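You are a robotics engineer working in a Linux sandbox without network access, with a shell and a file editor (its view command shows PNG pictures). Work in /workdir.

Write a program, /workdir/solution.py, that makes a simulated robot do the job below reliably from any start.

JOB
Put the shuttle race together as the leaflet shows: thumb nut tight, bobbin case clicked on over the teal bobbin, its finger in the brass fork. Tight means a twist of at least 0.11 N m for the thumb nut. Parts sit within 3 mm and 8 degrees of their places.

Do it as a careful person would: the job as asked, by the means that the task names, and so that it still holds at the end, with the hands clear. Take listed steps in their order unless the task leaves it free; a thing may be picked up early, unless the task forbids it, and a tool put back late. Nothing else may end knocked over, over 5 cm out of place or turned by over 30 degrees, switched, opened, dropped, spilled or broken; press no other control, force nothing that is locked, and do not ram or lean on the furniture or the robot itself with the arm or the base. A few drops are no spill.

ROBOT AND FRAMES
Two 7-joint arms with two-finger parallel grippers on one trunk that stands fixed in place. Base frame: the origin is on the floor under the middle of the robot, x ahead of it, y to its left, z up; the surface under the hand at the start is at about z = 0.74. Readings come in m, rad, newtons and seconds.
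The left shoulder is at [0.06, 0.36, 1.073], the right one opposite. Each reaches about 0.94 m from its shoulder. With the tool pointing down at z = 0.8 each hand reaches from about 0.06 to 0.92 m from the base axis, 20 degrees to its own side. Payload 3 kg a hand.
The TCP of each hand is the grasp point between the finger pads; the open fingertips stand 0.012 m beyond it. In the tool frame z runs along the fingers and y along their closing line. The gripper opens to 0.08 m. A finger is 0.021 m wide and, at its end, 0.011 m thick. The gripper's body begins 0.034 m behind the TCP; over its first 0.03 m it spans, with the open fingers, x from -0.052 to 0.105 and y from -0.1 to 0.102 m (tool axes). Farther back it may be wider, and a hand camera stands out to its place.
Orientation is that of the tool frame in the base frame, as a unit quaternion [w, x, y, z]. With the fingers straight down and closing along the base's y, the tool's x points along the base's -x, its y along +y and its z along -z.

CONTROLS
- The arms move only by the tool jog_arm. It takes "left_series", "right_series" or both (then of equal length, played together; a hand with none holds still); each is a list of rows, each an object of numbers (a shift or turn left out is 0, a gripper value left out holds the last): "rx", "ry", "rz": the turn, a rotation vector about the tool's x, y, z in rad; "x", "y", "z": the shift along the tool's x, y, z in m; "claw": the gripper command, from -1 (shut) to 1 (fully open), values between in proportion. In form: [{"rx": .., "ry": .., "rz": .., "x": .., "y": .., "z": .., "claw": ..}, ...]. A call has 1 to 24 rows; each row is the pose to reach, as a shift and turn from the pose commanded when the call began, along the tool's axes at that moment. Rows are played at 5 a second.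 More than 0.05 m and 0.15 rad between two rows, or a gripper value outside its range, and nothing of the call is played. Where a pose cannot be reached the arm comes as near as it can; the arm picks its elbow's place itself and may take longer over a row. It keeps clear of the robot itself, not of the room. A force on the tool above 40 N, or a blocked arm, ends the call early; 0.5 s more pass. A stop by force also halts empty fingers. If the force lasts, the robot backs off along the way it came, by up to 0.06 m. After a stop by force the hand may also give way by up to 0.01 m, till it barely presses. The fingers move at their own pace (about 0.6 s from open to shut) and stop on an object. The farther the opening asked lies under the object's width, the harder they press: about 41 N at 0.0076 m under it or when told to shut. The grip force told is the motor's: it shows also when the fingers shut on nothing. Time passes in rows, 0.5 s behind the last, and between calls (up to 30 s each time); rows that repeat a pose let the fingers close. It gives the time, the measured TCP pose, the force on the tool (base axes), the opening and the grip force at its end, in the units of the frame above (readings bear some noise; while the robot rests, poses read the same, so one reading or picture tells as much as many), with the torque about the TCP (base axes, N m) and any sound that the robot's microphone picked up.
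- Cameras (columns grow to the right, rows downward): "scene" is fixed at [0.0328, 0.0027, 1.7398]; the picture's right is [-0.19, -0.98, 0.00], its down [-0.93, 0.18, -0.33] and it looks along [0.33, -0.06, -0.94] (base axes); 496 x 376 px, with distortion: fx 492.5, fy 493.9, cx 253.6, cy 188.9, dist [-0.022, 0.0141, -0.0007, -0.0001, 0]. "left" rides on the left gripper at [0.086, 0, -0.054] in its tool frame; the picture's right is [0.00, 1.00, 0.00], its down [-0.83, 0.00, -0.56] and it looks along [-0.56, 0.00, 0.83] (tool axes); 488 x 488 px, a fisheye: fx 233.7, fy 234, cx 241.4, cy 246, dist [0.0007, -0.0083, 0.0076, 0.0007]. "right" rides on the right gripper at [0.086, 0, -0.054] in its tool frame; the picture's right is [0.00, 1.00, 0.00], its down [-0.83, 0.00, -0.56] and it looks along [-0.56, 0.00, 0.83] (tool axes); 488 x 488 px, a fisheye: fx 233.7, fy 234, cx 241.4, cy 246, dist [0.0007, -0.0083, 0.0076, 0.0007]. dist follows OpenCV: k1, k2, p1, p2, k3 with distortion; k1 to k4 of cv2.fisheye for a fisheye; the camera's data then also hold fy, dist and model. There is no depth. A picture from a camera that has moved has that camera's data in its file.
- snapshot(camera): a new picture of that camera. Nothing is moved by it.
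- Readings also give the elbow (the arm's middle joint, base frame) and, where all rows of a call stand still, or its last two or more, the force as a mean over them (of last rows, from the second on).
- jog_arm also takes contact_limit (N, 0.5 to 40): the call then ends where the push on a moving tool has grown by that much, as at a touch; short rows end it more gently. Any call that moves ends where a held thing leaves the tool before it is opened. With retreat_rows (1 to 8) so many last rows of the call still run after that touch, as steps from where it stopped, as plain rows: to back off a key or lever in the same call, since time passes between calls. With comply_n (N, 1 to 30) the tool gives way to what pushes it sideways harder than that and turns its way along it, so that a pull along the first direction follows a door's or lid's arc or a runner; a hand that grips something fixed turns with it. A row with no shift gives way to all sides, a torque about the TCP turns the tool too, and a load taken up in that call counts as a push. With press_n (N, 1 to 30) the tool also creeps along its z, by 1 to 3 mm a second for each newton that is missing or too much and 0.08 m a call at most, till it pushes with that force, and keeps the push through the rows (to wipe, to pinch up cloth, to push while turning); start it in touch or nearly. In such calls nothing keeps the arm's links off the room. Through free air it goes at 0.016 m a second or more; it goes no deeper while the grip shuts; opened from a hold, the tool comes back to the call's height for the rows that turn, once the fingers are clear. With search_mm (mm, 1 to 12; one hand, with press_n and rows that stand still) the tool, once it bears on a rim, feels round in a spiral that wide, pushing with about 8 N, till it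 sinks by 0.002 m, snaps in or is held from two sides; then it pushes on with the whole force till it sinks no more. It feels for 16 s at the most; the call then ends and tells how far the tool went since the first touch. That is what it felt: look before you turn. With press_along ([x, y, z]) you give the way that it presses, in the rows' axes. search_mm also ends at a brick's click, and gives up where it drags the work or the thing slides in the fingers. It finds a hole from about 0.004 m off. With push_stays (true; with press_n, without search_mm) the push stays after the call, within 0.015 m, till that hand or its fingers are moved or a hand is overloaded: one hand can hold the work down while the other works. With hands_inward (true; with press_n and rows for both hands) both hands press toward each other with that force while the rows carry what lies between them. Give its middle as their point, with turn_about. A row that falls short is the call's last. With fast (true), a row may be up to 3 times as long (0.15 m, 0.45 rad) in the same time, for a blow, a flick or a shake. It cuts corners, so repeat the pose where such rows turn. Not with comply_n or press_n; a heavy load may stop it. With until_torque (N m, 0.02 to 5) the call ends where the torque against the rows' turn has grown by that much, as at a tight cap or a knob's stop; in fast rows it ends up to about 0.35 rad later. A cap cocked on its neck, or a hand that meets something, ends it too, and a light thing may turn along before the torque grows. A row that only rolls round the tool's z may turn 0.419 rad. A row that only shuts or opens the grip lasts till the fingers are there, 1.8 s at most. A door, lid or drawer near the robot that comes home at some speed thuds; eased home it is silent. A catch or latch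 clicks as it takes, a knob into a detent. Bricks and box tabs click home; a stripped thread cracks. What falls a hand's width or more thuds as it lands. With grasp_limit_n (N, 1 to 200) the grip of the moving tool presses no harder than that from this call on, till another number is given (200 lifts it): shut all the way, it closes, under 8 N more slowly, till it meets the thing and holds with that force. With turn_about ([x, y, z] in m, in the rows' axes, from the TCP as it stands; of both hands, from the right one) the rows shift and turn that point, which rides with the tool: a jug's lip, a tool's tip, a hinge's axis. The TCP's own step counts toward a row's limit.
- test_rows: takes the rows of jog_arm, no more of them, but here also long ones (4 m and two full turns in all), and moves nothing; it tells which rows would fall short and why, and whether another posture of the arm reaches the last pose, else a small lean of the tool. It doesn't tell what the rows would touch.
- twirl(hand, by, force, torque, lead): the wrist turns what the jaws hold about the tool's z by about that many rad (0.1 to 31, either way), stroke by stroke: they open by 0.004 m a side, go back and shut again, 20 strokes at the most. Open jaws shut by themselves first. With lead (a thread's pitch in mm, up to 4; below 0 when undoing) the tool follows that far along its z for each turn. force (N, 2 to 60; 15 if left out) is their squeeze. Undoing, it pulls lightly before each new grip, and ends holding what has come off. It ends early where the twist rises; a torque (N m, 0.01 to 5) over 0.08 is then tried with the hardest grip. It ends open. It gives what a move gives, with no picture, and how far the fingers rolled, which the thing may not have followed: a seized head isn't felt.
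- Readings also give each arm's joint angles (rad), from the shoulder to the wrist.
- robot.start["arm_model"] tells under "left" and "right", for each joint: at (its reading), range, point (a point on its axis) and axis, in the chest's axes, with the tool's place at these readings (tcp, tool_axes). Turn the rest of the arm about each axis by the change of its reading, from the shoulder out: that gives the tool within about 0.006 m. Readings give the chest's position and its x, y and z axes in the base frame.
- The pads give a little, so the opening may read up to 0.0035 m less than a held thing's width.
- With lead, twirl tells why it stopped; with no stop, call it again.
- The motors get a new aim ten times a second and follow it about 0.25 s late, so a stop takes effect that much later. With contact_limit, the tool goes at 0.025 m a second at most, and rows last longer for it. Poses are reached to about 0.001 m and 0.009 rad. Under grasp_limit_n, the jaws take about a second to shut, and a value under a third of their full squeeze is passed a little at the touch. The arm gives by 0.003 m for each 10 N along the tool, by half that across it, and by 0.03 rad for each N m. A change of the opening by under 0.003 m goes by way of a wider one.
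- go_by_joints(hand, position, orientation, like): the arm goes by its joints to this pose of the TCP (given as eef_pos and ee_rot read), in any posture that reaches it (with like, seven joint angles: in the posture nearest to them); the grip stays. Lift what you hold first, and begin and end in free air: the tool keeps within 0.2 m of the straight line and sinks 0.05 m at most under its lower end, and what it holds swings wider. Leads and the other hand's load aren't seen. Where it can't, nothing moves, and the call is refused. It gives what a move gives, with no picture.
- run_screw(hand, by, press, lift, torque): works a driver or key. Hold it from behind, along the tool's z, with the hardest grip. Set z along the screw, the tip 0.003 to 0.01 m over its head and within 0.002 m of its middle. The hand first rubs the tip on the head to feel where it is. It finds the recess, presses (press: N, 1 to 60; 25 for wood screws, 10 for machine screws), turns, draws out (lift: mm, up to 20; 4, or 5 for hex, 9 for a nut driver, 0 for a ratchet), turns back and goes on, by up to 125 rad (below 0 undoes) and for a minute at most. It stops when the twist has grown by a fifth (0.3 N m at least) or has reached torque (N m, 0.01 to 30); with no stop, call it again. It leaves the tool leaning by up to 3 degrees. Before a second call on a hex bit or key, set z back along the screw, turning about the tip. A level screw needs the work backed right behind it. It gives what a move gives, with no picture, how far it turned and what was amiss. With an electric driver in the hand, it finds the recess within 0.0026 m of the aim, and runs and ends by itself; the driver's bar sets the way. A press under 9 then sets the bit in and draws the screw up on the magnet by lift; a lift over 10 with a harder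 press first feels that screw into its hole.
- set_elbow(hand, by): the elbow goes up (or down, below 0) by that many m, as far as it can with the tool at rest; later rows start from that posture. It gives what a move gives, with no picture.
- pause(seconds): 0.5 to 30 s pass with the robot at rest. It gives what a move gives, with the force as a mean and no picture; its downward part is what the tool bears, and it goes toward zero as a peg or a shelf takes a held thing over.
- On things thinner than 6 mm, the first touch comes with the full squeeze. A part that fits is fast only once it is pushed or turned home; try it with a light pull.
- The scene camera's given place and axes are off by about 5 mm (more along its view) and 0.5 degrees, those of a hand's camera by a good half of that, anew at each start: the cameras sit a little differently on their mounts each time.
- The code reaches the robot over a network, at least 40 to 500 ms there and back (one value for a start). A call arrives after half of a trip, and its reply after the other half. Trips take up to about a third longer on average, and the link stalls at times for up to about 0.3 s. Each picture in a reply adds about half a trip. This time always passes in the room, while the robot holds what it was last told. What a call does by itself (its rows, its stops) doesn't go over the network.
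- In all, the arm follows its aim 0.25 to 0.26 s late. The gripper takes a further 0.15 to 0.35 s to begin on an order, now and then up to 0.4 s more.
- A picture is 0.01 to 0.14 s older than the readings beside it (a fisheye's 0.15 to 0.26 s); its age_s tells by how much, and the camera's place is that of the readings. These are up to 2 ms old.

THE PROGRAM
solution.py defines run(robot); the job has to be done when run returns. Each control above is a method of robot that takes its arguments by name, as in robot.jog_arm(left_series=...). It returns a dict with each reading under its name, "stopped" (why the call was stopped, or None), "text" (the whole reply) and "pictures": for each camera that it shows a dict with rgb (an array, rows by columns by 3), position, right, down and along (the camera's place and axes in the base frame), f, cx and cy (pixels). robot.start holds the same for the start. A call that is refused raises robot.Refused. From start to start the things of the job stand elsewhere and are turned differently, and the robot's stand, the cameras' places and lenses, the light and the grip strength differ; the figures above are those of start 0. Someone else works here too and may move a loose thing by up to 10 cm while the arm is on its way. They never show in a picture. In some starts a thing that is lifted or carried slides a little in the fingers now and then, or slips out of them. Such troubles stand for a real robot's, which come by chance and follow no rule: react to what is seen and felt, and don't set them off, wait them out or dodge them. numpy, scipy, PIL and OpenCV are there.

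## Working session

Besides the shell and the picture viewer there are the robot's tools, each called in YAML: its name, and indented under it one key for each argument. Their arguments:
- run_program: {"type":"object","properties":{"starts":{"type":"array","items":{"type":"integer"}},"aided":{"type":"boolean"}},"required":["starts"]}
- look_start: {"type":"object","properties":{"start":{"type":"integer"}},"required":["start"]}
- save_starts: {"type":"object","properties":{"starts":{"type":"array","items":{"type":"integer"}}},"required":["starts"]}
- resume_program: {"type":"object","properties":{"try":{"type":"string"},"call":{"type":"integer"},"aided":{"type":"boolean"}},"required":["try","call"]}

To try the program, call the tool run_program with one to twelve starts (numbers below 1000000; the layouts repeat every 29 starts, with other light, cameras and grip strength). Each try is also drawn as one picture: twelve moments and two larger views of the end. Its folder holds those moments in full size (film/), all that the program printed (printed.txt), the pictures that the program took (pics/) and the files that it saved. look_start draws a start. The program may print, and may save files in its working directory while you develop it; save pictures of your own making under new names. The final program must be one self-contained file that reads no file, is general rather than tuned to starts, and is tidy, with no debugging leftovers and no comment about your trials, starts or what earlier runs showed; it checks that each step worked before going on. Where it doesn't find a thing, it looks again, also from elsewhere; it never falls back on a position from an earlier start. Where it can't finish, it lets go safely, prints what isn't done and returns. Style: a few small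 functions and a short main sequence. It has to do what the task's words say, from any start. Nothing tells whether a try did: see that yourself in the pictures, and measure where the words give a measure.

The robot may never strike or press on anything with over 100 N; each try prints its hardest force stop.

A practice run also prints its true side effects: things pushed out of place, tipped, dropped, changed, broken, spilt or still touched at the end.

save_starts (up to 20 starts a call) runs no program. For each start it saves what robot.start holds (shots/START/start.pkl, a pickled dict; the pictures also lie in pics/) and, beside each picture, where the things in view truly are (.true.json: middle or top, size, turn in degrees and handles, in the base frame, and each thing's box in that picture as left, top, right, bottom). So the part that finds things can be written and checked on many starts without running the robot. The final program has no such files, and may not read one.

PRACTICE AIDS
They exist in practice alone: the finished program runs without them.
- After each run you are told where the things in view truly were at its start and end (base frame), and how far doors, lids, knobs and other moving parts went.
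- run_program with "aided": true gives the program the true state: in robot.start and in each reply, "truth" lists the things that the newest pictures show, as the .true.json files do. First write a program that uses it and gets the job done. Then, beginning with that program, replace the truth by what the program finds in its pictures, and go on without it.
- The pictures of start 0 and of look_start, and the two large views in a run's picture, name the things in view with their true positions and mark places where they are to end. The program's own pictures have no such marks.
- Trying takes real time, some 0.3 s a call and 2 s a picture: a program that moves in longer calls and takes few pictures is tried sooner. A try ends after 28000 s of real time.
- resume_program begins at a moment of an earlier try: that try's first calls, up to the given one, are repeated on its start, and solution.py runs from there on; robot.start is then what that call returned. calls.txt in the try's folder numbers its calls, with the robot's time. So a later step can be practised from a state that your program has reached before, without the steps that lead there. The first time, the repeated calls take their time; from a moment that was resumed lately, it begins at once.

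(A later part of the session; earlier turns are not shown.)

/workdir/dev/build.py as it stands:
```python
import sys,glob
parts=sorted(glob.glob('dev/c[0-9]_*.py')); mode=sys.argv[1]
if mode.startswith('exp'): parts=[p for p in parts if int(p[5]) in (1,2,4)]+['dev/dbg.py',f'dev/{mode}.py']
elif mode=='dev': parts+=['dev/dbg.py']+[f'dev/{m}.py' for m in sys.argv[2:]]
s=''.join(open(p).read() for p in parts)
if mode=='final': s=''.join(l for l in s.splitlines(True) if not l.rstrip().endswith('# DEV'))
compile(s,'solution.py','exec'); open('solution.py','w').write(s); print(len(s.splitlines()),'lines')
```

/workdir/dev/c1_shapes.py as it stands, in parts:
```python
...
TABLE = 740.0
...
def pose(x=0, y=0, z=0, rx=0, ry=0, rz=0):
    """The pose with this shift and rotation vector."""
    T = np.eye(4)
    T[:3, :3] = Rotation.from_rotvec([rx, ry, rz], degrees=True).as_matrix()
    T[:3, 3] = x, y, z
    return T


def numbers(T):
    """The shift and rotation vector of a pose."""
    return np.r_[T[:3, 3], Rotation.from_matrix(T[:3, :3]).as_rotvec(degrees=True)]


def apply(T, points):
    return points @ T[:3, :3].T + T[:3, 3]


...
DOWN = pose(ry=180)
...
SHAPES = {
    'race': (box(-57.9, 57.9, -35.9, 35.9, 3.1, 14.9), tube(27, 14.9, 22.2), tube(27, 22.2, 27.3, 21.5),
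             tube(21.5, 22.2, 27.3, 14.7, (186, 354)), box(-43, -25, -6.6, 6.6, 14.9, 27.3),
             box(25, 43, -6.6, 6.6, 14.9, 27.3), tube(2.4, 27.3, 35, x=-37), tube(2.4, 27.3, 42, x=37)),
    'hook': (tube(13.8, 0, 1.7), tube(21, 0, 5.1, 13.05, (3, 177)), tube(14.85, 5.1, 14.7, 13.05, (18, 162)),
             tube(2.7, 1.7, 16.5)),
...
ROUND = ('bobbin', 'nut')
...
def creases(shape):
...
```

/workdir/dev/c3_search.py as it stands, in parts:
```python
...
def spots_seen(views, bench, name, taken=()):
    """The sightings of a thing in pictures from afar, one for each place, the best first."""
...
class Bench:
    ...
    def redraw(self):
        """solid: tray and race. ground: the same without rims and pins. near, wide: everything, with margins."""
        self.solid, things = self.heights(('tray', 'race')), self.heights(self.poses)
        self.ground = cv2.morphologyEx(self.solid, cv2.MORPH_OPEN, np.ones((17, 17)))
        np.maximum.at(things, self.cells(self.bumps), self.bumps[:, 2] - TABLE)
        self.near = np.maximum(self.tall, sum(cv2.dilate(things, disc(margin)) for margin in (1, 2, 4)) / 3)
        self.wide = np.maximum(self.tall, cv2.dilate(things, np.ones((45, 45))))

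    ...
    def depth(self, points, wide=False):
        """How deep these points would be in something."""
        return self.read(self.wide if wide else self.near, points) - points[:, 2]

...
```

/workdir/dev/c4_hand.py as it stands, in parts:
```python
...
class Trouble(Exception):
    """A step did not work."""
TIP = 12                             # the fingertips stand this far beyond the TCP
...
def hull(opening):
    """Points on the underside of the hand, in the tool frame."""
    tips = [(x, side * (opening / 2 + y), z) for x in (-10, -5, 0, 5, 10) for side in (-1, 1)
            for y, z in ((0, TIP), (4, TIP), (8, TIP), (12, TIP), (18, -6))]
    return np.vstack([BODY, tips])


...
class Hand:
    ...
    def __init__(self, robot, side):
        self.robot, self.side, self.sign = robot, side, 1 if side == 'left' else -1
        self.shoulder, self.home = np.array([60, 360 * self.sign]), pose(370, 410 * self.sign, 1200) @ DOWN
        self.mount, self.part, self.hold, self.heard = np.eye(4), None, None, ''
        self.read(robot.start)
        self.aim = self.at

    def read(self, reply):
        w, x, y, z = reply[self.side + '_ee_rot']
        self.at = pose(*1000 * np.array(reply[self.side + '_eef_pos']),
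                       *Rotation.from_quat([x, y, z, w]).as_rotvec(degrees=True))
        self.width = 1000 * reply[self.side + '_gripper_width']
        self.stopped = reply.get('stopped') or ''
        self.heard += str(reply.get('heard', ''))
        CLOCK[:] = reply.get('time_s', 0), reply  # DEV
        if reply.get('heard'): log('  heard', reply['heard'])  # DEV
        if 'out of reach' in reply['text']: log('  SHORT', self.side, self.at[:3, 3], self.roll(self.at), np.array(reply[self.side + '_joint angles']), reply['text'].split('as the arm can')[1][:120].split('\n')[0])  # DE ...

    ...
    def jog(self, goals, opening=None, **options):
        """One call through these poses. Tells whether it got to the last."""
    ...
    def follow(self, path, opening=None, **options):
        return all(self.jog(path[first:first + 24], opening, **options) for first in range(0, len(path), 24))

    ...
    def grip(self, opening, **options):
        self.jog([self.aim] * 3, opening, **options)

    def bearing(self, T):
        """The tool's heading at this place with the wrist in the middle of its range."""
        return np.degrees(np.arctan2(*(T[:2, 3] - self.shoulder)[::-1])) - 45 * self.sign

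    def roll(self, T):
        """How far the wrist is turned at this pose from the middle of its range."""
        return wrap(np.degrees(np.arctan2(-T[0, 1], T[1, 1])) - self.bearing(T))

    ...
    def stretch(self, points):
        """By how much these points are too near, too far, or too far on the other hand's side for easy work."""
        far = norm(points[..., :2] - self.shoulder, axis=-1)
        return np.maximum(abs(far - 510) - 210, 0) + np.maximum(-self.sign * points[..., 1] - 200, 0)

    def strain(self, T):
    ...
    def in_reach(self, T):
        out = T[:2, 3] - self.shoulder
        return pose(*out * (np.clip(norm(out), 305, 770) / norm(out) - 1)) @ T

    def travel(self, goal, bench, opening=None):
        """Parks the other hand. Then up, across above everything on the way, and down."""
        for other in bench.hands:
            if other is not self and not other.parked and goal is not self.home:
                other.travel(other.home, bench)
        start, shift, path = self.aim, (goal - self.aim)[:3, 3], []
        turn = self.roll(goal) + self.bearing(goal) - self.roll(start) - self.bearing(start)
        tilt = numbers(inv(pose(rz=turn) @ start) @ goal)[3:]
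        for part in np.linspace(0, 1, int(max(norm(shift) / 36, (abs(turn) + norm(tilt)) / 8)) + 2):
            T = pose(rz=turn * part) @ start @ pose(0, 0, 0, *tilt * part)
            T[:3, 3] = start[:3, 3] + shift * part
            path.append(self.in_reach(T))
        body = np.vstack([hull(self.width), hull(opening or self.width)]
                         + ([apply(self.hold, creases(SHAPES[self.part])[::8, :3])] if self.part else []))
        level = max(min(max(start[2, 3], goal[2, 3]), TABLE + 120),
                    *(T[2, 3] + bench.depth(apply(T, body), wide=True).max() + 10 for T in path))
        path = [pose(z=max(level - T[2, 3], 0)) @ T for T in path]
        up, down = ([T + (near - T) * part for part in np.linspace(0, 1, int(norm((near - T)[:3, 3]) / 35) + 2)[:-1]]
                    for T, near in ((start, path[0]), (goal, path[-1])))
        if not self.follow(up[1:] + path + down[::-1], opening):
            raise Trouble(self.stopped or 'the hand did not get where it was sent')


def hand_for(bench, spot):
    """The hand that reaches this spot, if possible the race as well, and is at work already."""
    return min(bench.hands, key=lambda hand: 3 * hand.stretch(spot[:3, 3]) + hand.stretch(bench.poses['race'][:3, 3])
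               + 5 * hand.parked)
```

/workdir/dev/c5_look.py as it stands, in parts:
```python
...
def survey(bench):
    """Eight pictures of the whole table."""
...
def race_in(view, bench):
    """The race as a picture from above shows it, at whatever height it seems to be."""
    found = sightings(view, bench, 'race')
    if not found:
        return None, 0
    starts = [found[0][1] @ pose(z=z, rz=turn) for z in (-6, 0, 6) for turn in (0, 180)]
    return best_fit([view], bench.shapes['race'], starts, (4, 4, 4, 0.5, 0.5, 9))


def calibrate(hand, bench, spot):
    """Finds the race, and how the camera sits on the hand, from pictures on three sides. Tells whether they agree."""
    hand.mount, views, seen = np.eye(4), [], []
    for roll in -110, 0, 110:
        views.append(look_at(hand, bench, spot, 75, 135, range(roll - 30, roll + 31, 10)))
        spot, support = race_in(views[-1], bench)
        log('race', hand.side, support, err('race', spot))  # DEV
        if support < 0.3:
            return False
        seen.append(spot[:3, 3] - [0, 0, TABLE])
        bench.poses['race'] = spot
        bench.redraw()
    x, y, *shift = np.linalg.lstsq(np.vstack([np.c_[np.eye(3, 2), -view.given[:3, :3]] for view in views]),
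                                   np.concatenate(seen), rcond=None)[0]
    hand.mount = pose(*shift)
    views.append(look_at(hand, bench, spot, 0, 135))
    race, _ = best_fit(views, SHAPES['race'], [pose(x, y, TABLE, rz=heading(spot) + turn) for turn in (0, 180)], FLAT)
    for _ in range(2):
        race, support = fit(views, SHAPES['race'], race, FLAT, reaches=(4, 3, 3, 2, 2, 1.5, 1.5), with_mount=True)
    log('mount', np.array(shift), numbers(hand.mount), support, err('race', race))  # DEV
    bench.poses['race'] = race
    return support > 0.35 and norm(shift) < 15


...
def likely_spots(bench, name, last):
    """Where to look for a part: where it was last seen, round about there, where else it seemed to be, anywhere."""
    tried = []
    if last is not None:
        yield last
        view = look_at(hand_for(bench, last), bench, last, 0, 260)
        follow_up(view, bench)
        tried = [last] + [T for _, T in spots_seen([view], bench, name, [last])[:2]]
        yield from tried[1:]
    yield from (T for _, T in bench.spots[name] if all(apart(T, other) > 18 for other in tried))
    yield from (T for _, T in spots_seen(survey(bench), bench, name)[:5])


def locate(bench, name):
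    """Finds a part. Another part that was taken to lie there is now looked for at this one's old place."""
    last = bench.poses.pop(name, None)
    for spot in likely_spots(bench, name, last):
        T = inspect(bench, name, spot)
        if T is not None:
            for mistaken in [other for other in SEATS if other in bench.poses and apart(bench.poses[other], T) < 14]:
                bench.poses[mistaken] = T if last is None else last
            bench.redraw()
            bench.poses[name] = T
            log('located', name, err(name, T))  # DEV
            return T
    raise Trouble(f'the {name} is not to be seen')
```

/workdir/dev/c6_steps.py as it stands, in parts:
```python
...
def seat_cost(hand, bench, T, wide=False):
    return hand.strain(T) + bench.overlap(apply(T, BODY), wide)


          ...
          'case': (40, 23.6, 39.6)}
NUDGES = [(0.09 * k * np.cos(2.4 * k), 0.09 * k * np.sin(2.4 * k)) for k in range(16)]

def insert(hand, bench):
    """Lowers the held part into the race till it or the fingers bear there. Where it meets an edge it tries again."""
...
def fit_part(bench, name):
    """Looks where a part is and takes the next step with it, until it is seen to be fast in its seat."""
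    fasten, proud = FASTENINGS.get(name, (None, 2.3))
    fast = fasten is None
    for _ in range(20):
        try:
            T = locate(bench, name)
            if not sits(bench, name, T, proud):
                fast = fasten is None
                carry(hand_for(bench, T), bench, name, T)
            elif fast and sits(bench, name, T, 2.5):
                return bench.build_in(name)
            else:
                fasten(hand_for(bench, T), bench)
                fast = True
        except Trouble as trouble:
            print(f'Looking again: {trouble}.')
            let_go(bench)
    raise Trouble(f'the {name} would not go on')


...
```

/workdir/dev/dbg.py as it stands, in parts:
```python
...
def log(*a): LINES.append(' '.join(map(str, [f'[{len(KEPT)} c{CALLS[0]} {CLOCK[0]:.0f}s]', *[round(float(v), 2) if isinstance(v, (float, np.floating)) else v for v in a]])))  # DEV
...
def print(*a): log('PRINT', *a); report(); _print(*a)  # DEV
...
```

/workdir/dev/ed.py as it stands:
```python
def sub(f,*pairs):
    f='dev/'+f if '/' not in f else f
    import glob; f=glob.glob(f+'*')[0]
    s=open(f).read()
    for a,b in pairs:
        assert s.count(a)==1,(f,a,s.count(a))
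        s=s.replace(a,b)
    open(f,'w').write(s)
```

```bash
cd /workdir && grep -v 'follow\|ALT' runs/044_start14/log.txt | sed -n '/^\[75 /,/^\[84 /p' | cut -c1-200; python3 - <<'EOF'
import sys; sys.path.insert(0,'dev')
from ed import sub
s=open('dev/c4_hand.py').read()
old=s[s.index("    def travel("):s.index("def hand_for")]
new='''    def travel(self, goal, bench, opening=None):
        """Parks the other hand. Then up, across and down; a part is carried low and with a light touch."""
        for other in bench.hands:
            if other is not self and not other.parked and goal is not self.home:
                other.travel(other.home, bench)
        start, shift, path = self.aim, (goal - self.aim)[:3, 3], []
        turn = self.roll(goal) + self.bearing(goal) - self.roll(start) - self.bearing(start)
        tilt = numbers(inv(pose(rz=turn) @ start) @ goal)[3:]
        for part in np.linspace(0, 1, int(max(norm(shift) / (20 if self.part else 36), (abs(turn) + norm(tilt)) / 8)) + 2):
            T = pose(rz=turn * part) @ start @ pose(0, 0, 0, *tilt * part)
            T[:3, 3] = start[:3, 3] + shift * part
            path.append(self.in_reach(T))
        body = np.vstack([hull(self.width), hull(opening or self.width)]
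                         + ([apply(self.hold, creases(SHAPES[self.part])[::8, :3])] if self.part else []))
        clear = [T[2, 3] + bench.depth(apply(T, body), wide=True).max() + 8 for T in path]
        if self.part:
            levels = ndimage.maximum_filter1d(clear, 3)
        else:
            levels = [max(T[2, 3], *clear, min(max(start[2, 3], goal[2, 3]), TABLE + 120)) for T in path]
        path = [start, *(pose(z=level - T[2, 3]) @ T for T, level in zip(path, levels)), goal]
        rows = [A + (B - A) * part for A, B in zip(path, path[1:])
                for part in np.linspace(0, 1, int(norm((B - A)[:3, 3]) / 45) + 2)[1:]]
        if not self.follow(rows, opening, **{'contact_limit': 8} if self.part else {}):
            raise Trouble(self.stopped or 'the hand did not get where it was sent')
        if abs(self.swivel) > 0.25:
            before = self.at, np.array(CLOCK[1][self.side + '_joint angles']), CLOCK[0]  # DEV
            self.read(self.robot.set_elbow(hand=self.side, by=0.3))
            log('  elbow', before[1], np.array(CLOCK[1][self.side + '_joint angles']), (self.at - before[0])[:3, 3], CLOCK[0] - before[2], CLOCK[1]['text'][:150].split('time_s')[0].replace('\\n', ' '))  # DEV


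'''
sub('c4',(old,new),
("pose(370, 410 * self.sign, 1200)","pose(420, 360 * self.sign, 1380)"),
("""        \"\"\"By how much these points are too near, too far, or too far on the other hand's side for easy work.\"\"\"
        far = norm(points[..., :2] - self.shoulder, axis=-1)
        return np.maximum(abs(far - 510) - 210, 0) + np.maximum(-self.sign * points[..., 1] - 200, 0)
""","""        \"\"\"By how much these points are too near or too far for easy work.\"\"\"
        return np.maximum(abs(norm(points[..., :2] - self.shoulder, axis=-1) - 540) - 190, 0)
"""),
("""        self.stopped = reply""","""        self.swivel = reply[self.side + '_joint angles'][2]
        self.stopped = reply"""))
sub('c3',("cv2.dilate(things, np.ones((45, 45))))","cv2.dilate(things, np.ones((45, 45)))).clip(13)"))
sub('c6',("NUDGES = [(0.09 * k * np.cos(2.4 * k), 0.09 * k * np.sin(2.4 * k)) for k in range(16)]","NUDGES = [(0.1 * k * np.cos(2.4 * k), 0.1 * k * np.sin(2.4 * k)) for k in range(10)]"),
("""            T = locate(bench, name)
            if not""","""            T = locate(bench, name)
            if T is None:
                break
            if not"""),
("raise Trouble(f'the {name} would not go on')","raise Trouble(f'the {name} is lost or would not go on')"))
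sub('c5',("""    raise Trouble(f'the {name} is not to be seen')
""","""    return None
"""),
("""    yield from (T for _, T in spots_seen(survey(bench), bench, name)[:5])
""","""    for _ in range(2):
        yield from (T for _, T in spots_seen(survey(bench), bench, name)[:5])
"""))
EOF
grep -n 'wide' dev/c?_*.py | cut -c1-170
```

```text
[75 c411 681s] hover case 0.51 [ 0.11  0.34 -0.04 -0.18  0.03 -0.11]
[76 c417 690s] in hand case 0.53 [ 0.01  0.32 -0.33  0.34  0.93 -0.45] 23.8 [-5.   2.1 21.8  0.3 89.8 90. ]
[76 c417 690s] gripped case short 1.5 width 23.8 25.12 14.6
[78 c430 715s] inspect left case [(0.47, 0), (0.43, 1), (0.41, 1), (0.24, 176), (0.22, 176)] [ 0.6 -0.3 -0.  -0.1  0.   0. ]
[78 c430 715s] located case [ 0.6 -0.3 -0.  -0.2  0.   0. ]
[78 c430 715s] sits case [-200.24  -54.86  -23.7   -26.27    0.  ] ('true', array([-199.3,  -53.4,    0. ,  -26. ]), 0)
[78 c430 715s] grip left case [   0.    0.   20. -130.] 24.6 cost 0.06 0.0 roll 11.74
[79 c434 722s] hover case 0.46 [-0.36 -0.34  0.16  0.02  0.16  0.87]
[80 c440 732s] in hand case 0.46 [ 0.67  0.06 -0.73  0.57 -0.81 -0.81] 23.7 [ 0.2 -0.6  0.7  0.7  1.   0. ]
[80 c440 732s] gripped case short 0.3 width 23.7 24.6 16.0
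[81 c444 737s] in hand case 0.32 [-0.67 -0.7   5.09 -1.79  3.32 -1.49] 23.7 [0.5 0.5 2.2 3.4 3.9 3. ]
[81 c448 744s] insert left case [0. 0.] above 9.6 base [-1.   -2.25 35.13 -0.15] tips 49.2 ('true', array([ 0.8, -0.8, 34. , -4. ]), 5)
[82 c451 747s] in hand case 0.45 [-1.52  0.04  5.83  0.73  7.17  0.41] 23.7 [ 1.  -0.8  1.1  2.4  3.   5. ]
[82 c454 753s] insert left case [-0.07  0.06] above 10.3 base [-1.05 -0.74 35.29  0.04] tips 49.9 ('true', array([ 1. ,  1.2, 35. , -2. ]), 5)
[83 c457 756s] in hand case 0.3 [-2.84  0.25  6.1   0.92  9.98  2.23] 23.7 [ 2.  -1.1  1.3  1.6  2.2  6. ]
[83 c460 762s] insert left case [ 0.02 -0.18] above 10.1 base [-0.25 -0.83 35.17  0.33] tips 49.7 ('true', array([ 2.2,  2.1, 35. , -1. ]), 5)
[84 c463 764s] in hand case 0.28 [-3.43 -0.2   6.05 -0.72 10.21  2.45] 23.7 [ 3.7 -2.3  0.9  1.9  0.7  5. ]
dev/c3_search.py:93:        """solid: tray and race. ground: the same without rims and pins. near, wide: everything, with margins."""
dev/c3_search.py:98:        self.wide = np.maximum(self.tall, cv2.dilate(things, np.ones((45, 45)))).clip(13)
dev/c3_search.py:111:    def depth(self, points, wide=False):
dev/c3_search.py:113:        return self.read(self.wide if wide else self.near, points) - points[:, 2]
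dev/c3_search.py:115:    def overlap(self, points, wide=False):
dev/c3_search.py:116:        return np.maximum(self.depth(points, wide), 0).sum()
dev/c4_hand.py:148:        clear = [T[2, 3] + bench.depth(apply(T, body), wide=True).max() + 8 for T in path]
dev/c6_steps.py:27:def seat_cost(hand, bench, T, wide=False):
dev/c6_steps.py:28:    return hand.strain(T) + bench.overlap(apply(T, BODY), wide)
dev/c6_steps.py:88:    room = np.minimum(bench.room, ndimage.distance_transform_edt(bench.wide == 0) + 20)[cells]
dev/c6_steps.py:101:               key=lambda T: seat_cost(hand, bench, T, wide=True) + abs(hand.roll(T)) / 30)
dev/c6_steps.py:127:        cost += lean(last @ inv(tool) @ T) / 4 + max(drop, 0) + seat_cost(hand, bench, tool, wide=True)
```

```bash
cd /workdir && python3 - <<'EOF'
import sys; sys.path.insert(0,'dev')
from ed import sub
sub('c3',("cv2.dilate(things, np.ones((45, 45)))).clip(13)","cv2.dilate(things, np.ones((45, 45))))"),
("""    def overlap(self""","""    def headroom(self, points):
        \"\"\"How far these points must rise to pass over everything, also over a part that is not on the map.\"\"\"
        return max(self.depth(points, wide=True).max() + 8, TABLE + 21 - points[:, 2].min())

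    def overlap(self"""))
sub('c4',("clear = [T[2, 3] + bench.depth(apply(T, body), wide=True).max() + 8 for T in path]","clear = [T[2, 3] + bench.headroom(apply(T, body)) for T in path]"))
sub('c6',("""    hand.alt = """,""" # DEV
    hand.alt = """),("""DEV
 # DEV
""","""DEV
""") if 0 else ("""@ hand.gripped  # DEV
""","""@ hand.gripped  # DEV
    if change[2] > 4.2:
        raise Trouble(f'the {hand.part} slid to the fingertips')
"""),("\n # DEV\n","\n"))
EOF
python3 dev/build.py dev
```

```text
1180 lines
```

run_program:
  starts: [12,14,28,0]
  aided: true

```text
start 12: the program ran to its end; ended at 797 s after 429 calls; force stops 0; side effects: none; picture: runs/045_start12/film.png
truly, at the start (base frame, m): shuttle race middle [0.632, 0.18, 0.761], turned 46.0 degrees; shuttle hook middle [0.705, -0.28, 0.749], turned -151.0 degrees; teal bobbin middle [0.493, 0.031, 0.746], turned 96.0 degrees; race ring middle [0.77, -0.013, 0.746], turned 92.0 degrees; thumb nut middle [0.516, -0.164, 0.748], turned -161.0 degrees; bobbin case middle [0.608, -0.293, 0.749], turned 98.0 degrees; shuttle parts tray middle [0.664, -0.088, 0.747], turned -67.0 degrees; green long-sleeved top middle [0.853, -0.353, 0.769]; yellow t-shirt middle [0.856, 0.45, 0.777]
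truly, at the end (base frame, m): shuttle race middle [0.552, 0.128, 0.761], turned 47.0 degrees; shuttle hook middle [0.55, 0.13, 0.771], turned 45.0 degrees; teal bobbin middle [0.552, 0.127, 0.77], turned 91.0 degrees; race ring middle [0.77, -0.013, 0.746], turned 92.0 degrees; thumb nut middle [0.516, -0.164, 0.748], turned -161.0 degrees; bobbin case middle [0.608, -0.293, 0.749], turned 98.0 degrees; shuttle parts tray middle [0.666, -0.086, 0.747], turned -68.0 degrees; leaflet middle [0.925, 0.091, 0.873], turned -88.0 degrees; green long-sleeved top middle [0.853, -0.353, 0.769]
truly, parts that move: mailer front wall turns from 90 (shut) to 0 (open) degrees: 0 at the start, 0 to 0 on the way, 0 at the end
Looking again: stopped in row 19 (right hand): the held thing left the tool; the commanded pose is now the measured one.
Looking again: a finger met something beside the ring.
Looking again: a finger met something beside the ring.
Looking again: a finger met something beside the ring.
Looking again: a finger met something beside the ring.
Looking again: a finger met something beside the ring.
Looking again: a finger met something beside the ring.
Looking again: a finger met something beside the ring.
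Looking again: a finger met something beside the ring.
Looking again: a finger met something beside the ring.
Looking again: a finger met something beside the ring.
Looking again: a finger met something beside the ring.
Looking again: a finger met something beside the ring.
Looking again: a finger met something beside the ring.
Looking again: a finger met something beside the ring.
Looking again: a finger met something beside the ring.
Looking again: a finger met something beside the ring.
Looking again: a finger met something beside the ring.
Looking again: a finger met something beside the ring.
Looking again: a finger met something beside the ring.
Looking again: a finger met something beside the ring.
Gave up: the ring is lost or would not go on. Not fitted: ring, nut, case.

start 14: the program ran to its end; ended at 802 s after 418 calls; force stops 1, the hardest at 40 N; side effects: none; picture: runs/045_start14/film.png
truly, at the start (base frame, m): shuttle race middle [0.375, 0.329, 0.761], turned 95.0 degrees; shuttle hook middle [0.412, -0.094, 0.755], turned -143.0 degrees; teal bobbin middle [0.309, 0.238, 0.746], turned 66.0 degrees; race ring middle [0.348, 0.197, 0.746], turned -4.0 degrees; thumb nut middle [0.507, -0.187, 0.748], turned 143.0 degrees; bobbin case middle [0.286, -0.047, 0.749], turned -164.0 degrees; leaflet middle [0.664, 0.124, 0.873], turned -83.0 degrees; shuttle parts tray middle [0.425, -0.06, 0.747], turned -90.0 degrees; yellow t-shirt middle [0.656, 0.499, 0.777]; green long-sleeved top middle [0.653, -0.303, 0.769]
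truly, at the end (base frame, m): shuttle race middle [0.373, 0.33, 0.761], turned 96.0 degrees; shuttle hook middle [0.37, 0.33, 0.771], turned 91.0 degrees; teal bobbin middle [0.373, 0.33, 0.77], turned 62.0 degrees; race ring middle [0.373, 0.33, 0.774], turned 96.0 degrees; thumb nut middle [0.369, 0.366, 0.781], turned 105.0 degrees; bobbin case middle [0.367, 0.329, 0.773], turned 96.0 degrees; yellow t-shirt middle [0.656, 0.499, 0.777]; leaflet middle [0.664, 0.124, 0.873], turned -83.0 degrees; shuttle parts tray middle [0.425, -0.06, 0.747], turned -90.0 degrees
Looking again: stopped in row 3 (left hand): the held thing left the tool; the commanded pose is now the measured one.
The shuttle race is together.

start 28: the program ran to its end; ended at 738 s after 390 calls; force stops 0; side effects: none; picture: runs/045_start28/film.png
truly, at the start (base frame, m): shuttle race middle [0.471, 0.304, 0.761], turned 179.0 degrees; shuttle hook middle [0.5, 0.1, 0.749], turned 177.0 degrees; teal bobbin middle [0.402, 0.21, 0.746], turned 91.0 degrees; race ring middle [0.342, 0.021, 0.757], turned 57.0 degrees; thumb nut middle [0.346, 0.139, 0.748], turned 64.0 degrees; bobbin case middle [0.36, -0.143, 0.755], turned -38.0 degrees; leaflet middle [0.709, 0.088, 0.873], turned -92.0 degrees; shuttle parts tray middle [0.425, -0.06, 0.747], turned -90.0 degrees; yellow t-shirt middle [0.656, 0.499, 0.777]
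truly, at the end (base frame, m): shuttle race middle [0.471, 0.304, 0.761], turned 179.0 degrees; shuttle hook middle [0.471, 0.3, 0.771], turned 179.0 degrees; race ring middle [0.47, 0.304, 0.774], turned 179.0 degrees; thumb nut middle [0.434, 0.304, 0.781], turned 71.0 degrees; bobbin case middle [0.471, 0.298, 0.773], turned 178.0 degrees; yellow t-shirt middle [0.656, 0.499, 0.777]; leaflet middle [0.709, 0.088, 0.873], turned -92.0 degrees; shuttle parts tray middle [0.425, -0.06, 0.747], turned -90.0 degrees
Looking again: stopped in row 4 (left hand): the held thing left the tool; the commanded pose is now the measured one.
The shuttle race is together.

start 0: the program ran to its end; ended at 751 s after 438 calls; force stops 1, the hardest at 40 N; side effects: none; picture: runs/045_start0/film.png
truly, at the start (base frame, m): shuttle race middle [0.485, 0.091, 0.761], turned 89.0 degrees; shuttle hook middle [0.309, -0.269, 0.749], turned -90.0 degrees; teal bobbin middle [0.332, -0.028, 0.746], turned 93.0 degrees; race ring middle [0.453, -0.161, 0.757], turned 71.0 degrees; thumb nut middle [0.317, -0.113, 0.748], turned -129.0 degrees; bobbin case middle [0.373, -0.096, 0.749], turned -127.0 degrees; yellow t-shirt middle [0.656, 0.3, 0.777]; leaflet middle [0.683, -0.118, 0.873], turned -90.0 degrees; shuttle parts tray middle [0.424, -0.268, 0.747], turned -88.0 degrees; green long-sleeved top middle [0.653, -0.503, 0.769]
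truly, at the end (base frame, m): shuttle race middle [0.484, 0.091, 0.761], turned 89.0 degrees; shuttle hook middle [0.482, 0.091, 0.771], turned 88.0 degrees; race ring middle [0.485, 0.091, 0.774], turned 89.0 degrees; thumb nut middle [0.485, 0.128, 0.781], turned -119.0 degrees; bobbin case middle [0.479, 0.091, 0.773], turned 89.0 degrees; leaflet middle [0.683, -0.118, 0.873], turned -90.0 degrees; yellow t-shirt middle [0.656, 0.3, 0.777]; shuttle parts tray middle [0.424, -0.268, 0.747], turned -88.0 degrees
Looking again: stopped in row 5 (left hand): the held thing left the tool; the commanded pose is now the measured one.
Looking again: the ring does not go in.
The shuttle race is together.
```

```bash
cd /workdir && grep -h 'elbow' runs/045*/log.txt | cut -c1-260 | head -14; grep -h -B1 -A1 'passed its' runs/045*/log.txt | cut -c1-250; grep -v 'follow\|ALT\|inspect' runs/045_start12/log.txt | sed -n '/located ring/,$p' | head -24 | cut -c1-220; grep -h 'insert left ring\|in hand ring' runs/045_start0/log.txt | cut -c1-200
```

```text
[2 c10 14s]   elbow [ 0.32 -0.02  0.3   2.57  0.16  0.74  0.49] [ 0.32 -0.02  0.3   2.57  0.16  0.74  0.49] [0.3 0.  0.1] 0.8 
[6 c26 36s]   elbow [ 0.35 -0.02  0.26  2.56  0.15  0.74  0.5 ] [ 0.35 -0.02  0.26  2.56  0.15  0.75  0.5 ] [ 0.2 -0.1  0. ] 0.8 
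[9 c36 63s]   elbow [ 0.55  0.78  0.35  1.63 -0.35  0.79 -0.03] [ 0.72  0.75  0.14  1.64 -0.14  0.76 -0.15] [0.  0.  0.2] 1.1 
[10 c40 69s]   elbow [ 0.36  0.56  0.55  2.1  -0.5   0.61 -1.74] [ 0.5   0.52  0.41  2.11 -0.36  0.58 -1.83] [-0.3  0.4  0.1] 1.0 
[11 c44 74s]   elbow [ 0.48  0.62  0.33  1.93 -0.31  0.65 -1.81] [ 0.78  0.58  0.04  1.93 -0.03  0.63 -1.99] [-0.3  0.2  0.2] 1.2 
[14 c56 99s]   elbow [ 0.99  0.52 -0.48  2.15  0.44  0.58  0.23] [ 0.87  0.49 -0.36  2.15  0.33  0.55  0.3 ] [0.  0.2 0. ] 1.1 
[15 c60 103s]   elbow [ 0.93  0.36 -0.33  2.38  0.28  0.43  0.24] [ 0.93  0.36 -0.33  2.38  0.28  0.43  0.24] [0.2 0.  0. ] 0.9 
[18 c71 135s]   elbow [ 0.9   0.83  0.32  1.66 -0.37  0.71 -1.69] [ 1.06  0.8   0.14  1.67 -0.16  0.68 -1.82] [ 0.2 -0.1 -1. ] 1.1 
[20 c83 166s]   elbow [ 1.18  0.43 -0.55  2.37  0.52  0.46  0.18] [ 1.01  0.39 -0.39  2.38  0.36  0.42  0.29] [-0.2  0.3 -0.4] 1.1 
[21 c90 174s]   elbow [ 1.01  0.39 -0.39  2.38  0.36  0.42  0.3 ] [ 1.01  0.39 -0.39  2.38  0.36  0.42  0.3 ] [ 0.1  0.  -0.1] 0.9 
[22 c99 187s]   elbow [ 0.9   0.51 -0.38  2.16  0.36  0.53  0.29] [ 0.67  0.48 -0.16  2.17  0.15  0.5   0.45] [-0.2 -0.1 -0.4] 1.2 
[50 c249 425s]   elbow [ 0.44  0.22  0.26  2.65 -0.19  0.29 -0.64] [ 0.44  0.22  0.26  2.65 -0.19  0.29 -0.64] [ 0.1 -0.4  0.2] 0.8 
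[59 c293 503s]   elbow [ 0.69  0.55  0.34  2.22 -0.43  0.44 -0.55] [ 0.97  0.51  0.09  2.23 -0.12  0.4  -0.77] [-0.3  0.  -0.3] 1.2 
[64 c322 554s]   elbow [ 1.05  0.38 -0.49  2.42  0.45  0.41  1.17] [ 0.83  0.35 -0.29  2.43  0.26  0.39  1.3 ] [0.1 0.1 0.1] 1.2 
[52 c255 435s] hover ring 0.74 [ 0.42 -0.17  0.04  0.14 -0.07 -0.02]
[52 c258 441s]   jog stopped in row 1 (left hand): the force on the tool passed its limit at 40 N (the readings are from after the  [-0.91  2.56  0.1   0.01 -0.16 -0.24] {}
[53 c262 444s] in hand ring 0.69 [-0.37  0.19 -0.25  0.07  0.29  0.8 ] 13.7 [ 0.3 -0.4  0.1  0.3  0.3  0. ]
--
[19 c81 159s] hover hook 0.48 [ 1.21 -0.14  0.19  0.14 -0.    5.11]
[19 c84 165s]   jog stopped in row 1 (right hand): the force on the tool passed its limit at 40 N (the readings are from after the [-0.2   2.06  0.    0.22  0.05  0.02] {}
[20 c87 168s] in hand hook 0.48 [ 0.27 -0.12 -1.3   0.62  0.7  -2.4 ] 17.5 [ 0.6 -0.2  0.6  0.6  0.9  0. ]
[36 c165 320s] located ring [-0.4  0.2  0.   0.5  0.   0. ]
[36 c165 320s] sits ring [  45.64 -255.23  -28.     45.54    0.  ] ('true', array([  45.6, -255.6,    0. ,   45. ]), 0)
[36 c165 320s] grip right ring [ 0.  21.  17.2 90. ] 13.8 cost 48.17 0.22 roll 110.85
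[37 c169 329s] hover ring 0.63 [ 0.04  0.09  0.19  0.09  0.   -0.04]
[37 c171 334s] PRINT Looking again: a finger met something beside the ring.
[39 c178 342s] located ring [-0.6  0.3 -0.   0.6  0.   0. ]
[39 c178 342s] sits ring [  45.58 -255.05  -28.     45.6     0.  ] ('true', array([  45.6, -255.6,    0. ,   45. ]), 0)
[39 c178 342s] grip right ring [  0.    0.   13.2 -45. ] 53.8 cost 173.78 0.43 roll -23.48
[39 c180 355s]   SHORT right [768.9 -14.  777.3] -23.37 [ 0.59  1.26 -0.28  0.84  0.3   1.08 -0.47] : row 1
[39 c180 355s]   elbow [ 0.59  1.26 -0.28  0.82  0.3   1.09 -0.47] [ 0.59  1.26 -0.28  0.84  0.3   1.08 -0.47] [-0.4 -0.8 -2.7] 1.1 
[40 c182 356s] hover ring 0.64 [ 0.45 -0.69  0.54 -0.02  0.03 -0.07]
[40 c183 359s] PRINT Looking again: a finger met something beside the ring.
[42 c192 372s] located ring [-0.3  0.1  0.   0.6  0.   0. ]
[42 c192 372s] sits ring [  45.66 -255.35  -28.     45.61    0.  ] ('true', array([  45.6, -255.6,    0. ,   45. ]), 0)
[42 c192 372s] grip right ring [ 0.   0.  13.2 45. ] 53.8 cost 216.91 0.0 roll 66.55
[43 c195 382s] hover ring 0.7 [ 0.41  0.49  0.08 -0.03 -0.29 -0.23]
[43 c196 386s] PRINT Looking again: a finger met something beside the ring.
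[45 c204 396s] located ring [-0.3  0.3  0.   0.6  0.   0. ]
[45 c204 396s] sits ring [  45.76 -255.28  -28.     45.61    0.  ] ('true', array([  45.6, -255.6,    0. ,   45. ]), 0)
[45 c204 396s] grip right ring [ 0.  24.8 17.2 90. ] 13.8 cost 253.96 0.21 roll 110.8
[46 c208 406s] hover ring 0.66 [-0.01  0.25  0.32  0.08  0.14  0.02]
[46 c210 411s] PRINT Looking again: a finger met something beside the ring.
[48 c218 420s] located ring [-0.3  0.3 -0.   0.6  0.   0. ]
[48 c218 420s] sits ring [  45.81 -255.26  -28.     45.61    0.  ] ('true', array([  45.6, -255.6,    0. ,   45. ]), 0)
[35 c155 271s] in hand ring 0.7 [ 0.04  0.25 -0.6   0.28 -0.19 -0.25] 13.4 [-0.1  0.8  6.4  0.2  6.5  6. ]
[39 c174 299s] in hand ring 0.69 [ 0.26  0.24  0.24 -0.03 -1.17  0.53] 13.1 [-0.1 -0.7  7.7 -0.4  8.6  9. ]
[40 c178 311s] in hand ring 0.73 [ 0.31  0.07  0.21  0.01 -1.12  0.49] 13.1 [ 0.4  0.3  1.6 -0.2  1.1  1. ]
[40 c182 318s] insert left ring [0. 0.] above 10.21 base [-0.34  0.8  38.21  0.11] tips 43.6 ('true', array([-0.,  1., 37.,  0.]), 2)
[41 c185 320s] in hand ring 0.71 [ 0.28  0.07  0.12 -0.12 -1.26  0.69] 13.1 [-0.1  0.2  1.3 -0.4  1.2  1. ]
[41 c189 328s] insert left ring [-0.07  0.07] above 5.81 base [ 0.17  0.62 33.81  0.08] tips 39.2 ('true', array([-0.,  1., 33.,  0.]), 2)
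[42 c192 330s] in hand ring 0.7 [ 0.23  0.21  0.19 -0.06 -1.37  0.55] 13.1 [ 0.4  0.6  0.7 -0.3  1.3  2. ]
[42 c195 337s] insert left ring [ 0.02 -0.2 ] above 3.57 base [-0.5  -0.01 31.57  0.1 ] tips 37.0 ('true', array([-0.,  1., 31.,  0.]), 2)
[43 c198 340s] in hand ring 0.69 [ 0.28  0.03  0.13 -0.04 -1.33  0.51] 13.1 [ 0.8 -0.   1.3 -0.2  1.3  2. ]
[43 c201 347s] insert left ring [0.18 0.24] above 3.51 base [ 0.47  0.56 31.51  0.07] tips 36.9 ('true', array([ 1.,  1., 31.,  0.]), 2)
[44 c204 350s] in hand ring 0.71 [ 0.15  0.21  0.05 -0.01 -1.18  0.41] 13.1 [ 0.7  0.2  0.8 -0.2  1.1  2. ]
[44 c207 356s] insert left ring [-0.39 -0.07] above 3.67 base [-0.35 -0.5  31.67  0.18] tips 37.1 ('true', array([ 0.,  0., 31.,  0.]), 2)
[45 c210 359s] in hand ring 0.7 [ 0.25  0.19  0.13 -0.2  -1.26  0.23] 13.1 [ 0.2  0.5  1.2 -0.   1.2  2. ]
[45 c213 366s] insert left ring [ 0.42 -0.27] above 3.57 base [-0.38 -0.37 31.57  0.1 ] tips 37.0 ('true', array([ 0.,  0., 30.,  0.]), 2)
[46 c216 369s] in hand ring 0.7 [ 0.43 -0.07  0.11 -0.49 -1.52  0.21] 13.1 [-0.1  0.1  1.4  0.1  1.5  2. ]
[46 c219 374s] insert left ring [-0.16  0.58] above 12.81 base [-0.51  0.02 40.81  0.05] tips 46.2 ('true', array([-1., -0., 39.,  1.]), 2)
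[47 c223 377s] in hand ring 0.69 [ 0.41  0.03  0.15 -0.82 -1.81 -0.08] 13.1 [ 0.   0.3  2.  -0.5  2.1  2. ]
[47 c226 384s] insert left ring [-0.32 -0.62] above 3.51 base [ 0.38  0.04 31.51  0.15] tips 36.9 ('true', array([ 1.,  0., 30.,  0.]), 2)
[48 c229 387s] in hand ring 0.69 [ 0.45  0.13  0.17 -0.47 -1.78  0.23] 13.1 [0.3 0.4 2.1 0.2 1.9 2. ]
[48 c232 394s] insert left ring [0.75 0.27] above 3.61 base [ 0.53 -0.26 31.61 -0.39] tips 37.0 ('true', array([ 1.,  0., 30.,  0.]), 2)
[49 c235 397s] in hand ring 0.7 [ 0.51  0.24  0.18 -0.42 -1.66  0.14] 13.1 [ 0.6  0.1  1.7 -0.3  1.8  2. ]
[49 c238 404s] insert left ring [-0.83  0.34] above 3.61 base [-0.27 -0.26 31.61 -0.26] tips 37.0 ('true', array([ 0.,  0., 30.,  0.]), 2)
[53 c262 444s] in hand ring 0.69 [-0.37  0.19 -0.25  0.07  0.29  0.8 ] 13.7 [ 0.3 -0.4  0.1  0.3  0.3  0. ]
[54 c266 453s] in hand ring 0.71 [-1.45  0.26 -0.04 -0.07  9.15 -0.17] 13.7 [-0.8  0.9  4.9 -0.2  9.   9. ]
[54 c269 460s] insert left ring [0. 0.] above 2.02 base [ 0.21  0.19 30.02  0.28] tips 34.7 ('true', array([ 0., -1., 29.,  0.]), 0)
[55 c272 463s] in hand ring 0.73 [-1.45  0.01  0.08  0.22  9.74 -0.35] 13.7 [-0.1  0.5  0.5  0.1  0.7  1. ]
[55 c276 472s] insert left ring [-0.07  0.07] above 0.91 base [-0.54  0.33 28.91 -0.08] tips 33.7 ('true', array([ 0.,  0., 28.,  0.]), 0)
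```

View /workdir/runs/045_start12/film.png

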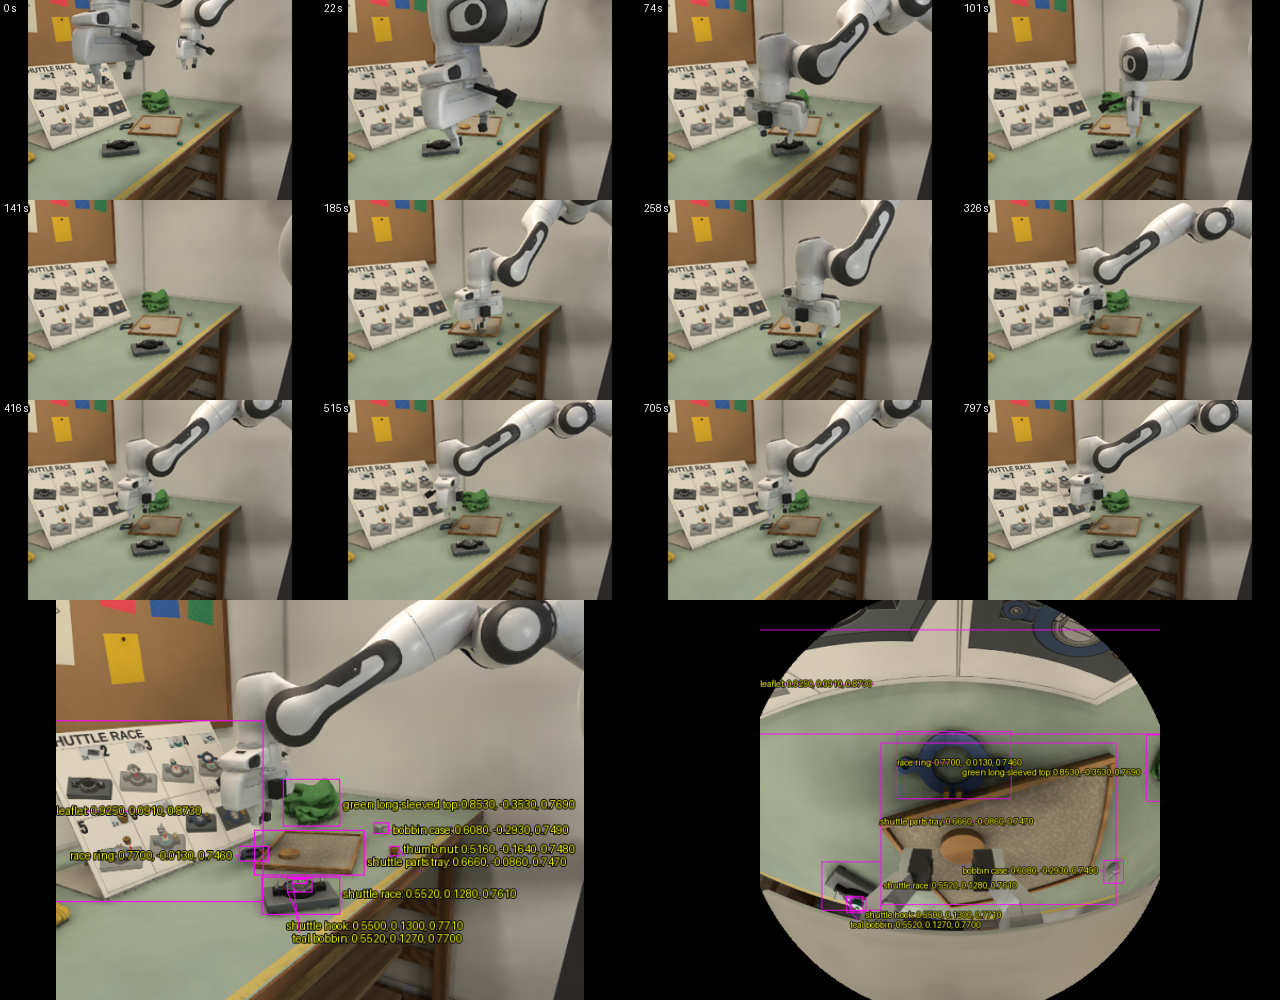

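```bash
cd /workdir && grep -v 'follow\|ALT\|inspect' runs/045_start0/log.txt | grep 'grip \|gripped\|hover' | cut -c1-200;  grep -v 'follow\|ALT\|inspect' runs/045_start14/log.txt | grep 'grip \|gripped\|hover' | head -4| cut -c1-200; cat > solution.py <<'EOF'
def short(r): return '\n'.join(l for l in r['text'].splitlines() if not l.startswith(('right_','chest','left_el','left_j')))[:1200]
def run(robot):
    print(short(robot.start))
    r=robot.pause(seconds=0.5); print(short(r))
    r=robot.jog_arm(left_series=[dict(claw=9.6/40-1)]*3); print(short(r))
EOF
```

```text
[18 c69 128s] grip left hook [  0.    4.5  18.5 -90. ] 28.2 cost 6.32 0.38 roll -64.52
[19 c73 136s] hover hook 0.43 [ 0.08 -0.34  0.   -0.4  -0.05 -0.94]
[20 c79 145s] gripped hook short 1.5 width 27.5 28.2 16.8
[26 c111 199s] grip left bobbin [   0.    0.   15. -100.] 20.2 cost 0.0 0 roll -0.36
[27 c115 205s] hover bobbin 0.53 [ 0.24 -0.88 -0.27 -0.04  0.03 -0.  ]
[28 c121 214s] gripped bobbin short 1.2 width 19.7 20.2 16.4
[33 c146 252s] grip left ring [  0.   24.8  17.2 -90. ] 13.8 cost 0.4 0.38 roll 80.23
[34 c149 262s] hover ring 0.66 [ 0.39 -0.22  0.23 -0.44 -0.02  0.04]
[35 c155 271s] gripped ring short 0.38 width 13.4 13.8 17.4
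[37 c165 284s] grip left ring [  0.   24.8  17.2 -90. ] 13.8 cost 0.43 0.38 roll 85.6
[38 c168 290s] hover ring 0.71 [ 0.4   0.01  0.12 -0.53 -0.   -0.05]
[39 c174 299s] gripped ring short 0.3 width 13.1 13.8 19.1
[51 c251 426s] grip left ring [  0.   24.8  17.2 -90. ] 13.8 cost 0.02 0.38 roll 4.15
[52 c255 435s] hover ring 0.74 [ 0.42 -0.17  0.04  0.14 -0.07 -0.02]
[53 c262 444s] gripped ring short -0.5 width 13.7 13.8 2.3
[59 c291 498s] grip left nut [   0.     0.    15.5 -110. ] 19.4 cost 0.02 0 roll -3.55
[60 c296 505s] hover nut 0.46 [ 0.31 -0.2   0.12 -0.24  0.2   0.01]
[61 c302 514s] gripped nut short 0.6 width 18.6 19.4 19.4
[69 c397 683s] grip left case [  0.   0.  20. 130.] 24.6 cost 0.52 0.14 roll 103.6
[70 c401 688s] hover case 0.6 [-0.34 -0.25 -0.02 -0.12  0.04  0.12]
[71 c407 697s] gripped case short -0.0 width 23.6 24.6 16.5
[18 c76 148s] grip right hook [ 0.74  6.05 18.5  -7.  ] 17.4 cost 0.98 0.69 roll 125.44
[19 c81 159s] hover hook 0.48 [ 1.21 -0.14  0.19  0.14 -0.    5.11]
[20 c87 168s] gripped hook short -0.09 width 17.5 17.4 0.1
[30 c136 262s] grip left hook [  0.74   6.05  18.5  173.  ] 17.4 cost 0.98 1.86 roll 125.11
```

resume_program:
  try: "045_start0"
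  call: 257
  aided: true

```text
start 0: the program ran to its end; ended at 441 s after 2 calls; force stops 0; side effects: race ring is still touched; picture: runs/046_start0/film.png
truly, at the start (base frame, m): shuttle race middle [0.485, 0.091, 0.761], turned 89.0 degrees; shuttle hook middle [0.309, -0.269, 0.749], turned -90.0 degrees; teal bobbin middle [0.332, -0.028, 0.746], turned 93.0 degrees; race ring middle [0.453, -0.161, 0.757], turned 71.0 degrees; thumb nut middle [0.317, -0.113, 0.748], turned -129.0 degrees; bobbin case middle [0.373, -0.096, 0.749], turned -127.0 degrees; yellow t-shirt middle [0.656, 0.3, 0.777]; leaflet middle [0.683, -0.118, 0.873], turned -90.0 degrees; shuttle parts tray middle [0.424, -0.268, 0.747], turned -88.0 degrees; green long-sleeved top middle [0.653, -0.503, 0.769]
truly, at the end (base frame, m): shuttle race middle [0.485, 0.091, 0.761], turned 89.0 degrees; shuttle hook middle [0.481, 0.091, 0.771], turned 87.0 degrees; teal bobbin middle [0.485, 0.091, 0.77], turned 112.0 degrees; race ring middle [0.372, 0.086, 0.747], turned 9.0 degrees; thumb nut middle [0.317, -0.113, 0.748], turned -129.0 degrees; bobbin case middle [0.373, -0.096, 0.749], turned -127.0 degrees; yellow t-shirt middle [0.656, 0.3, 0.777]; shuttle parts tray middle [0.424, -0.268, 0.747], turned -88.0 degrees; leaflet middle [0.683, -0.118, 0.873], turned -90.0 degrees
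time_s: 438.5
left_eef_pos: [0.3681, 0.1095, 0.7608]
left_ee_rot: [0.003, 0.644, 0.765, 0.001]
left_wrist_force: [0.2, 0.4, 0.0]
left_torque: [-0.04, -0.01, -0.06]
left_gripper_width: 0.0219
left_gripper_force: 0.1
left joints allow a turn about the tool's z of: [3.84, -3.665]
time_s: 439.6
left_eef_pos: [0.3681, 0.1094, 0.7608]
left_ee_rot: [0.003, 0.644, 0.765, 0.001]
left_wrist_force: [0.3, -0.2, 0.4]
left_mean force: [0.11, 0.07, 0.07]
left_torque: [0.02, -0.02, 0.0]
left_gripper_width: 0.0219
left_gripper_force: 0.0
time_s: 441.1
left_eef_pos: [0.368, 0.1095, 0.7608]
left_ee_rot: [0.002, 0.641, 0.768, 0.0]
left_wrist_force: [-0.6, -0.8, 0.3]
left_mean force: [0.01, -0.18, 0.0]
left_torque: [0.03, -0.02, 0.01]
left_gripper_width: 0.0129
left_gripper_force: 18.6
left joints allow a turn about the tool's z of: [3.84, -3.665]
```

```bash
cd /workdir && python3 - <<'EOF'
import sys; sys.path.insert(0,'dev')
from ed import sub
sub('c6',
("""    def grip(turn, x, y, tips, width, cost, fits=True):
        return [(pose(rz=turn) @ pose(x, y, tips + TIP, rz=flip) @ DOWN, width, cost, fits) for flip in (0, 180)]
""","""    def grip(turn, x, y, tips, width, cost, fits=True):
        return [(pose(rz=turn) @ pose(x, y, tips + abs(tilt) / 7, rz=flip) @ DOWN @ pose(ry=tilt) @ pose(z=-TIP),
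                 width, cost + abs(tilt) / 2, fits and not tilt)
                for flip in (0, 180) for tilt in ((0, -14, 14) if tips > 2 else (0,))]
"""),
("""        ways = [grip(90, x, 0, 5.2, 13.8, abs(x - 24.8)) for x in (24.8, 21)]
""","""        ways = [grip(90, x, 0, 5.2, 13.8, 24.8 - x, x > 20) for x in (24.8, 21, 17)]
        ways += [grip(turn, 39, 0, 1.2, 13.7, 10, False) for turn in (0, 180)]
"""),
("""np.array([0 if name in ROUND else seat_cost(hand, bench, seat @ G) if fits else np.inf for G, _, _, fits in ways])""",
 """np.array([seat_cost(hand, bench, seat @ G) * (name not in ROUND) if fits else np.inf for G, _, _, fits in ways])"""),
("'ring': (43, 28, 28)","'ring': (43, 28, 38)"))
sub('c4',("""        self.jog([self.aim] * 3, opening, **options)
""","""        if not self.jog([self.aim] * 3, opening, **options):
            self.jog([self.aim] * 3, opening, **options)
"""),("abs(self.swivel) > 0.25","abs(self.swivel) > 0.4"))
EOF
python3 dev/build.py dev
```

```text
1184 lines
```

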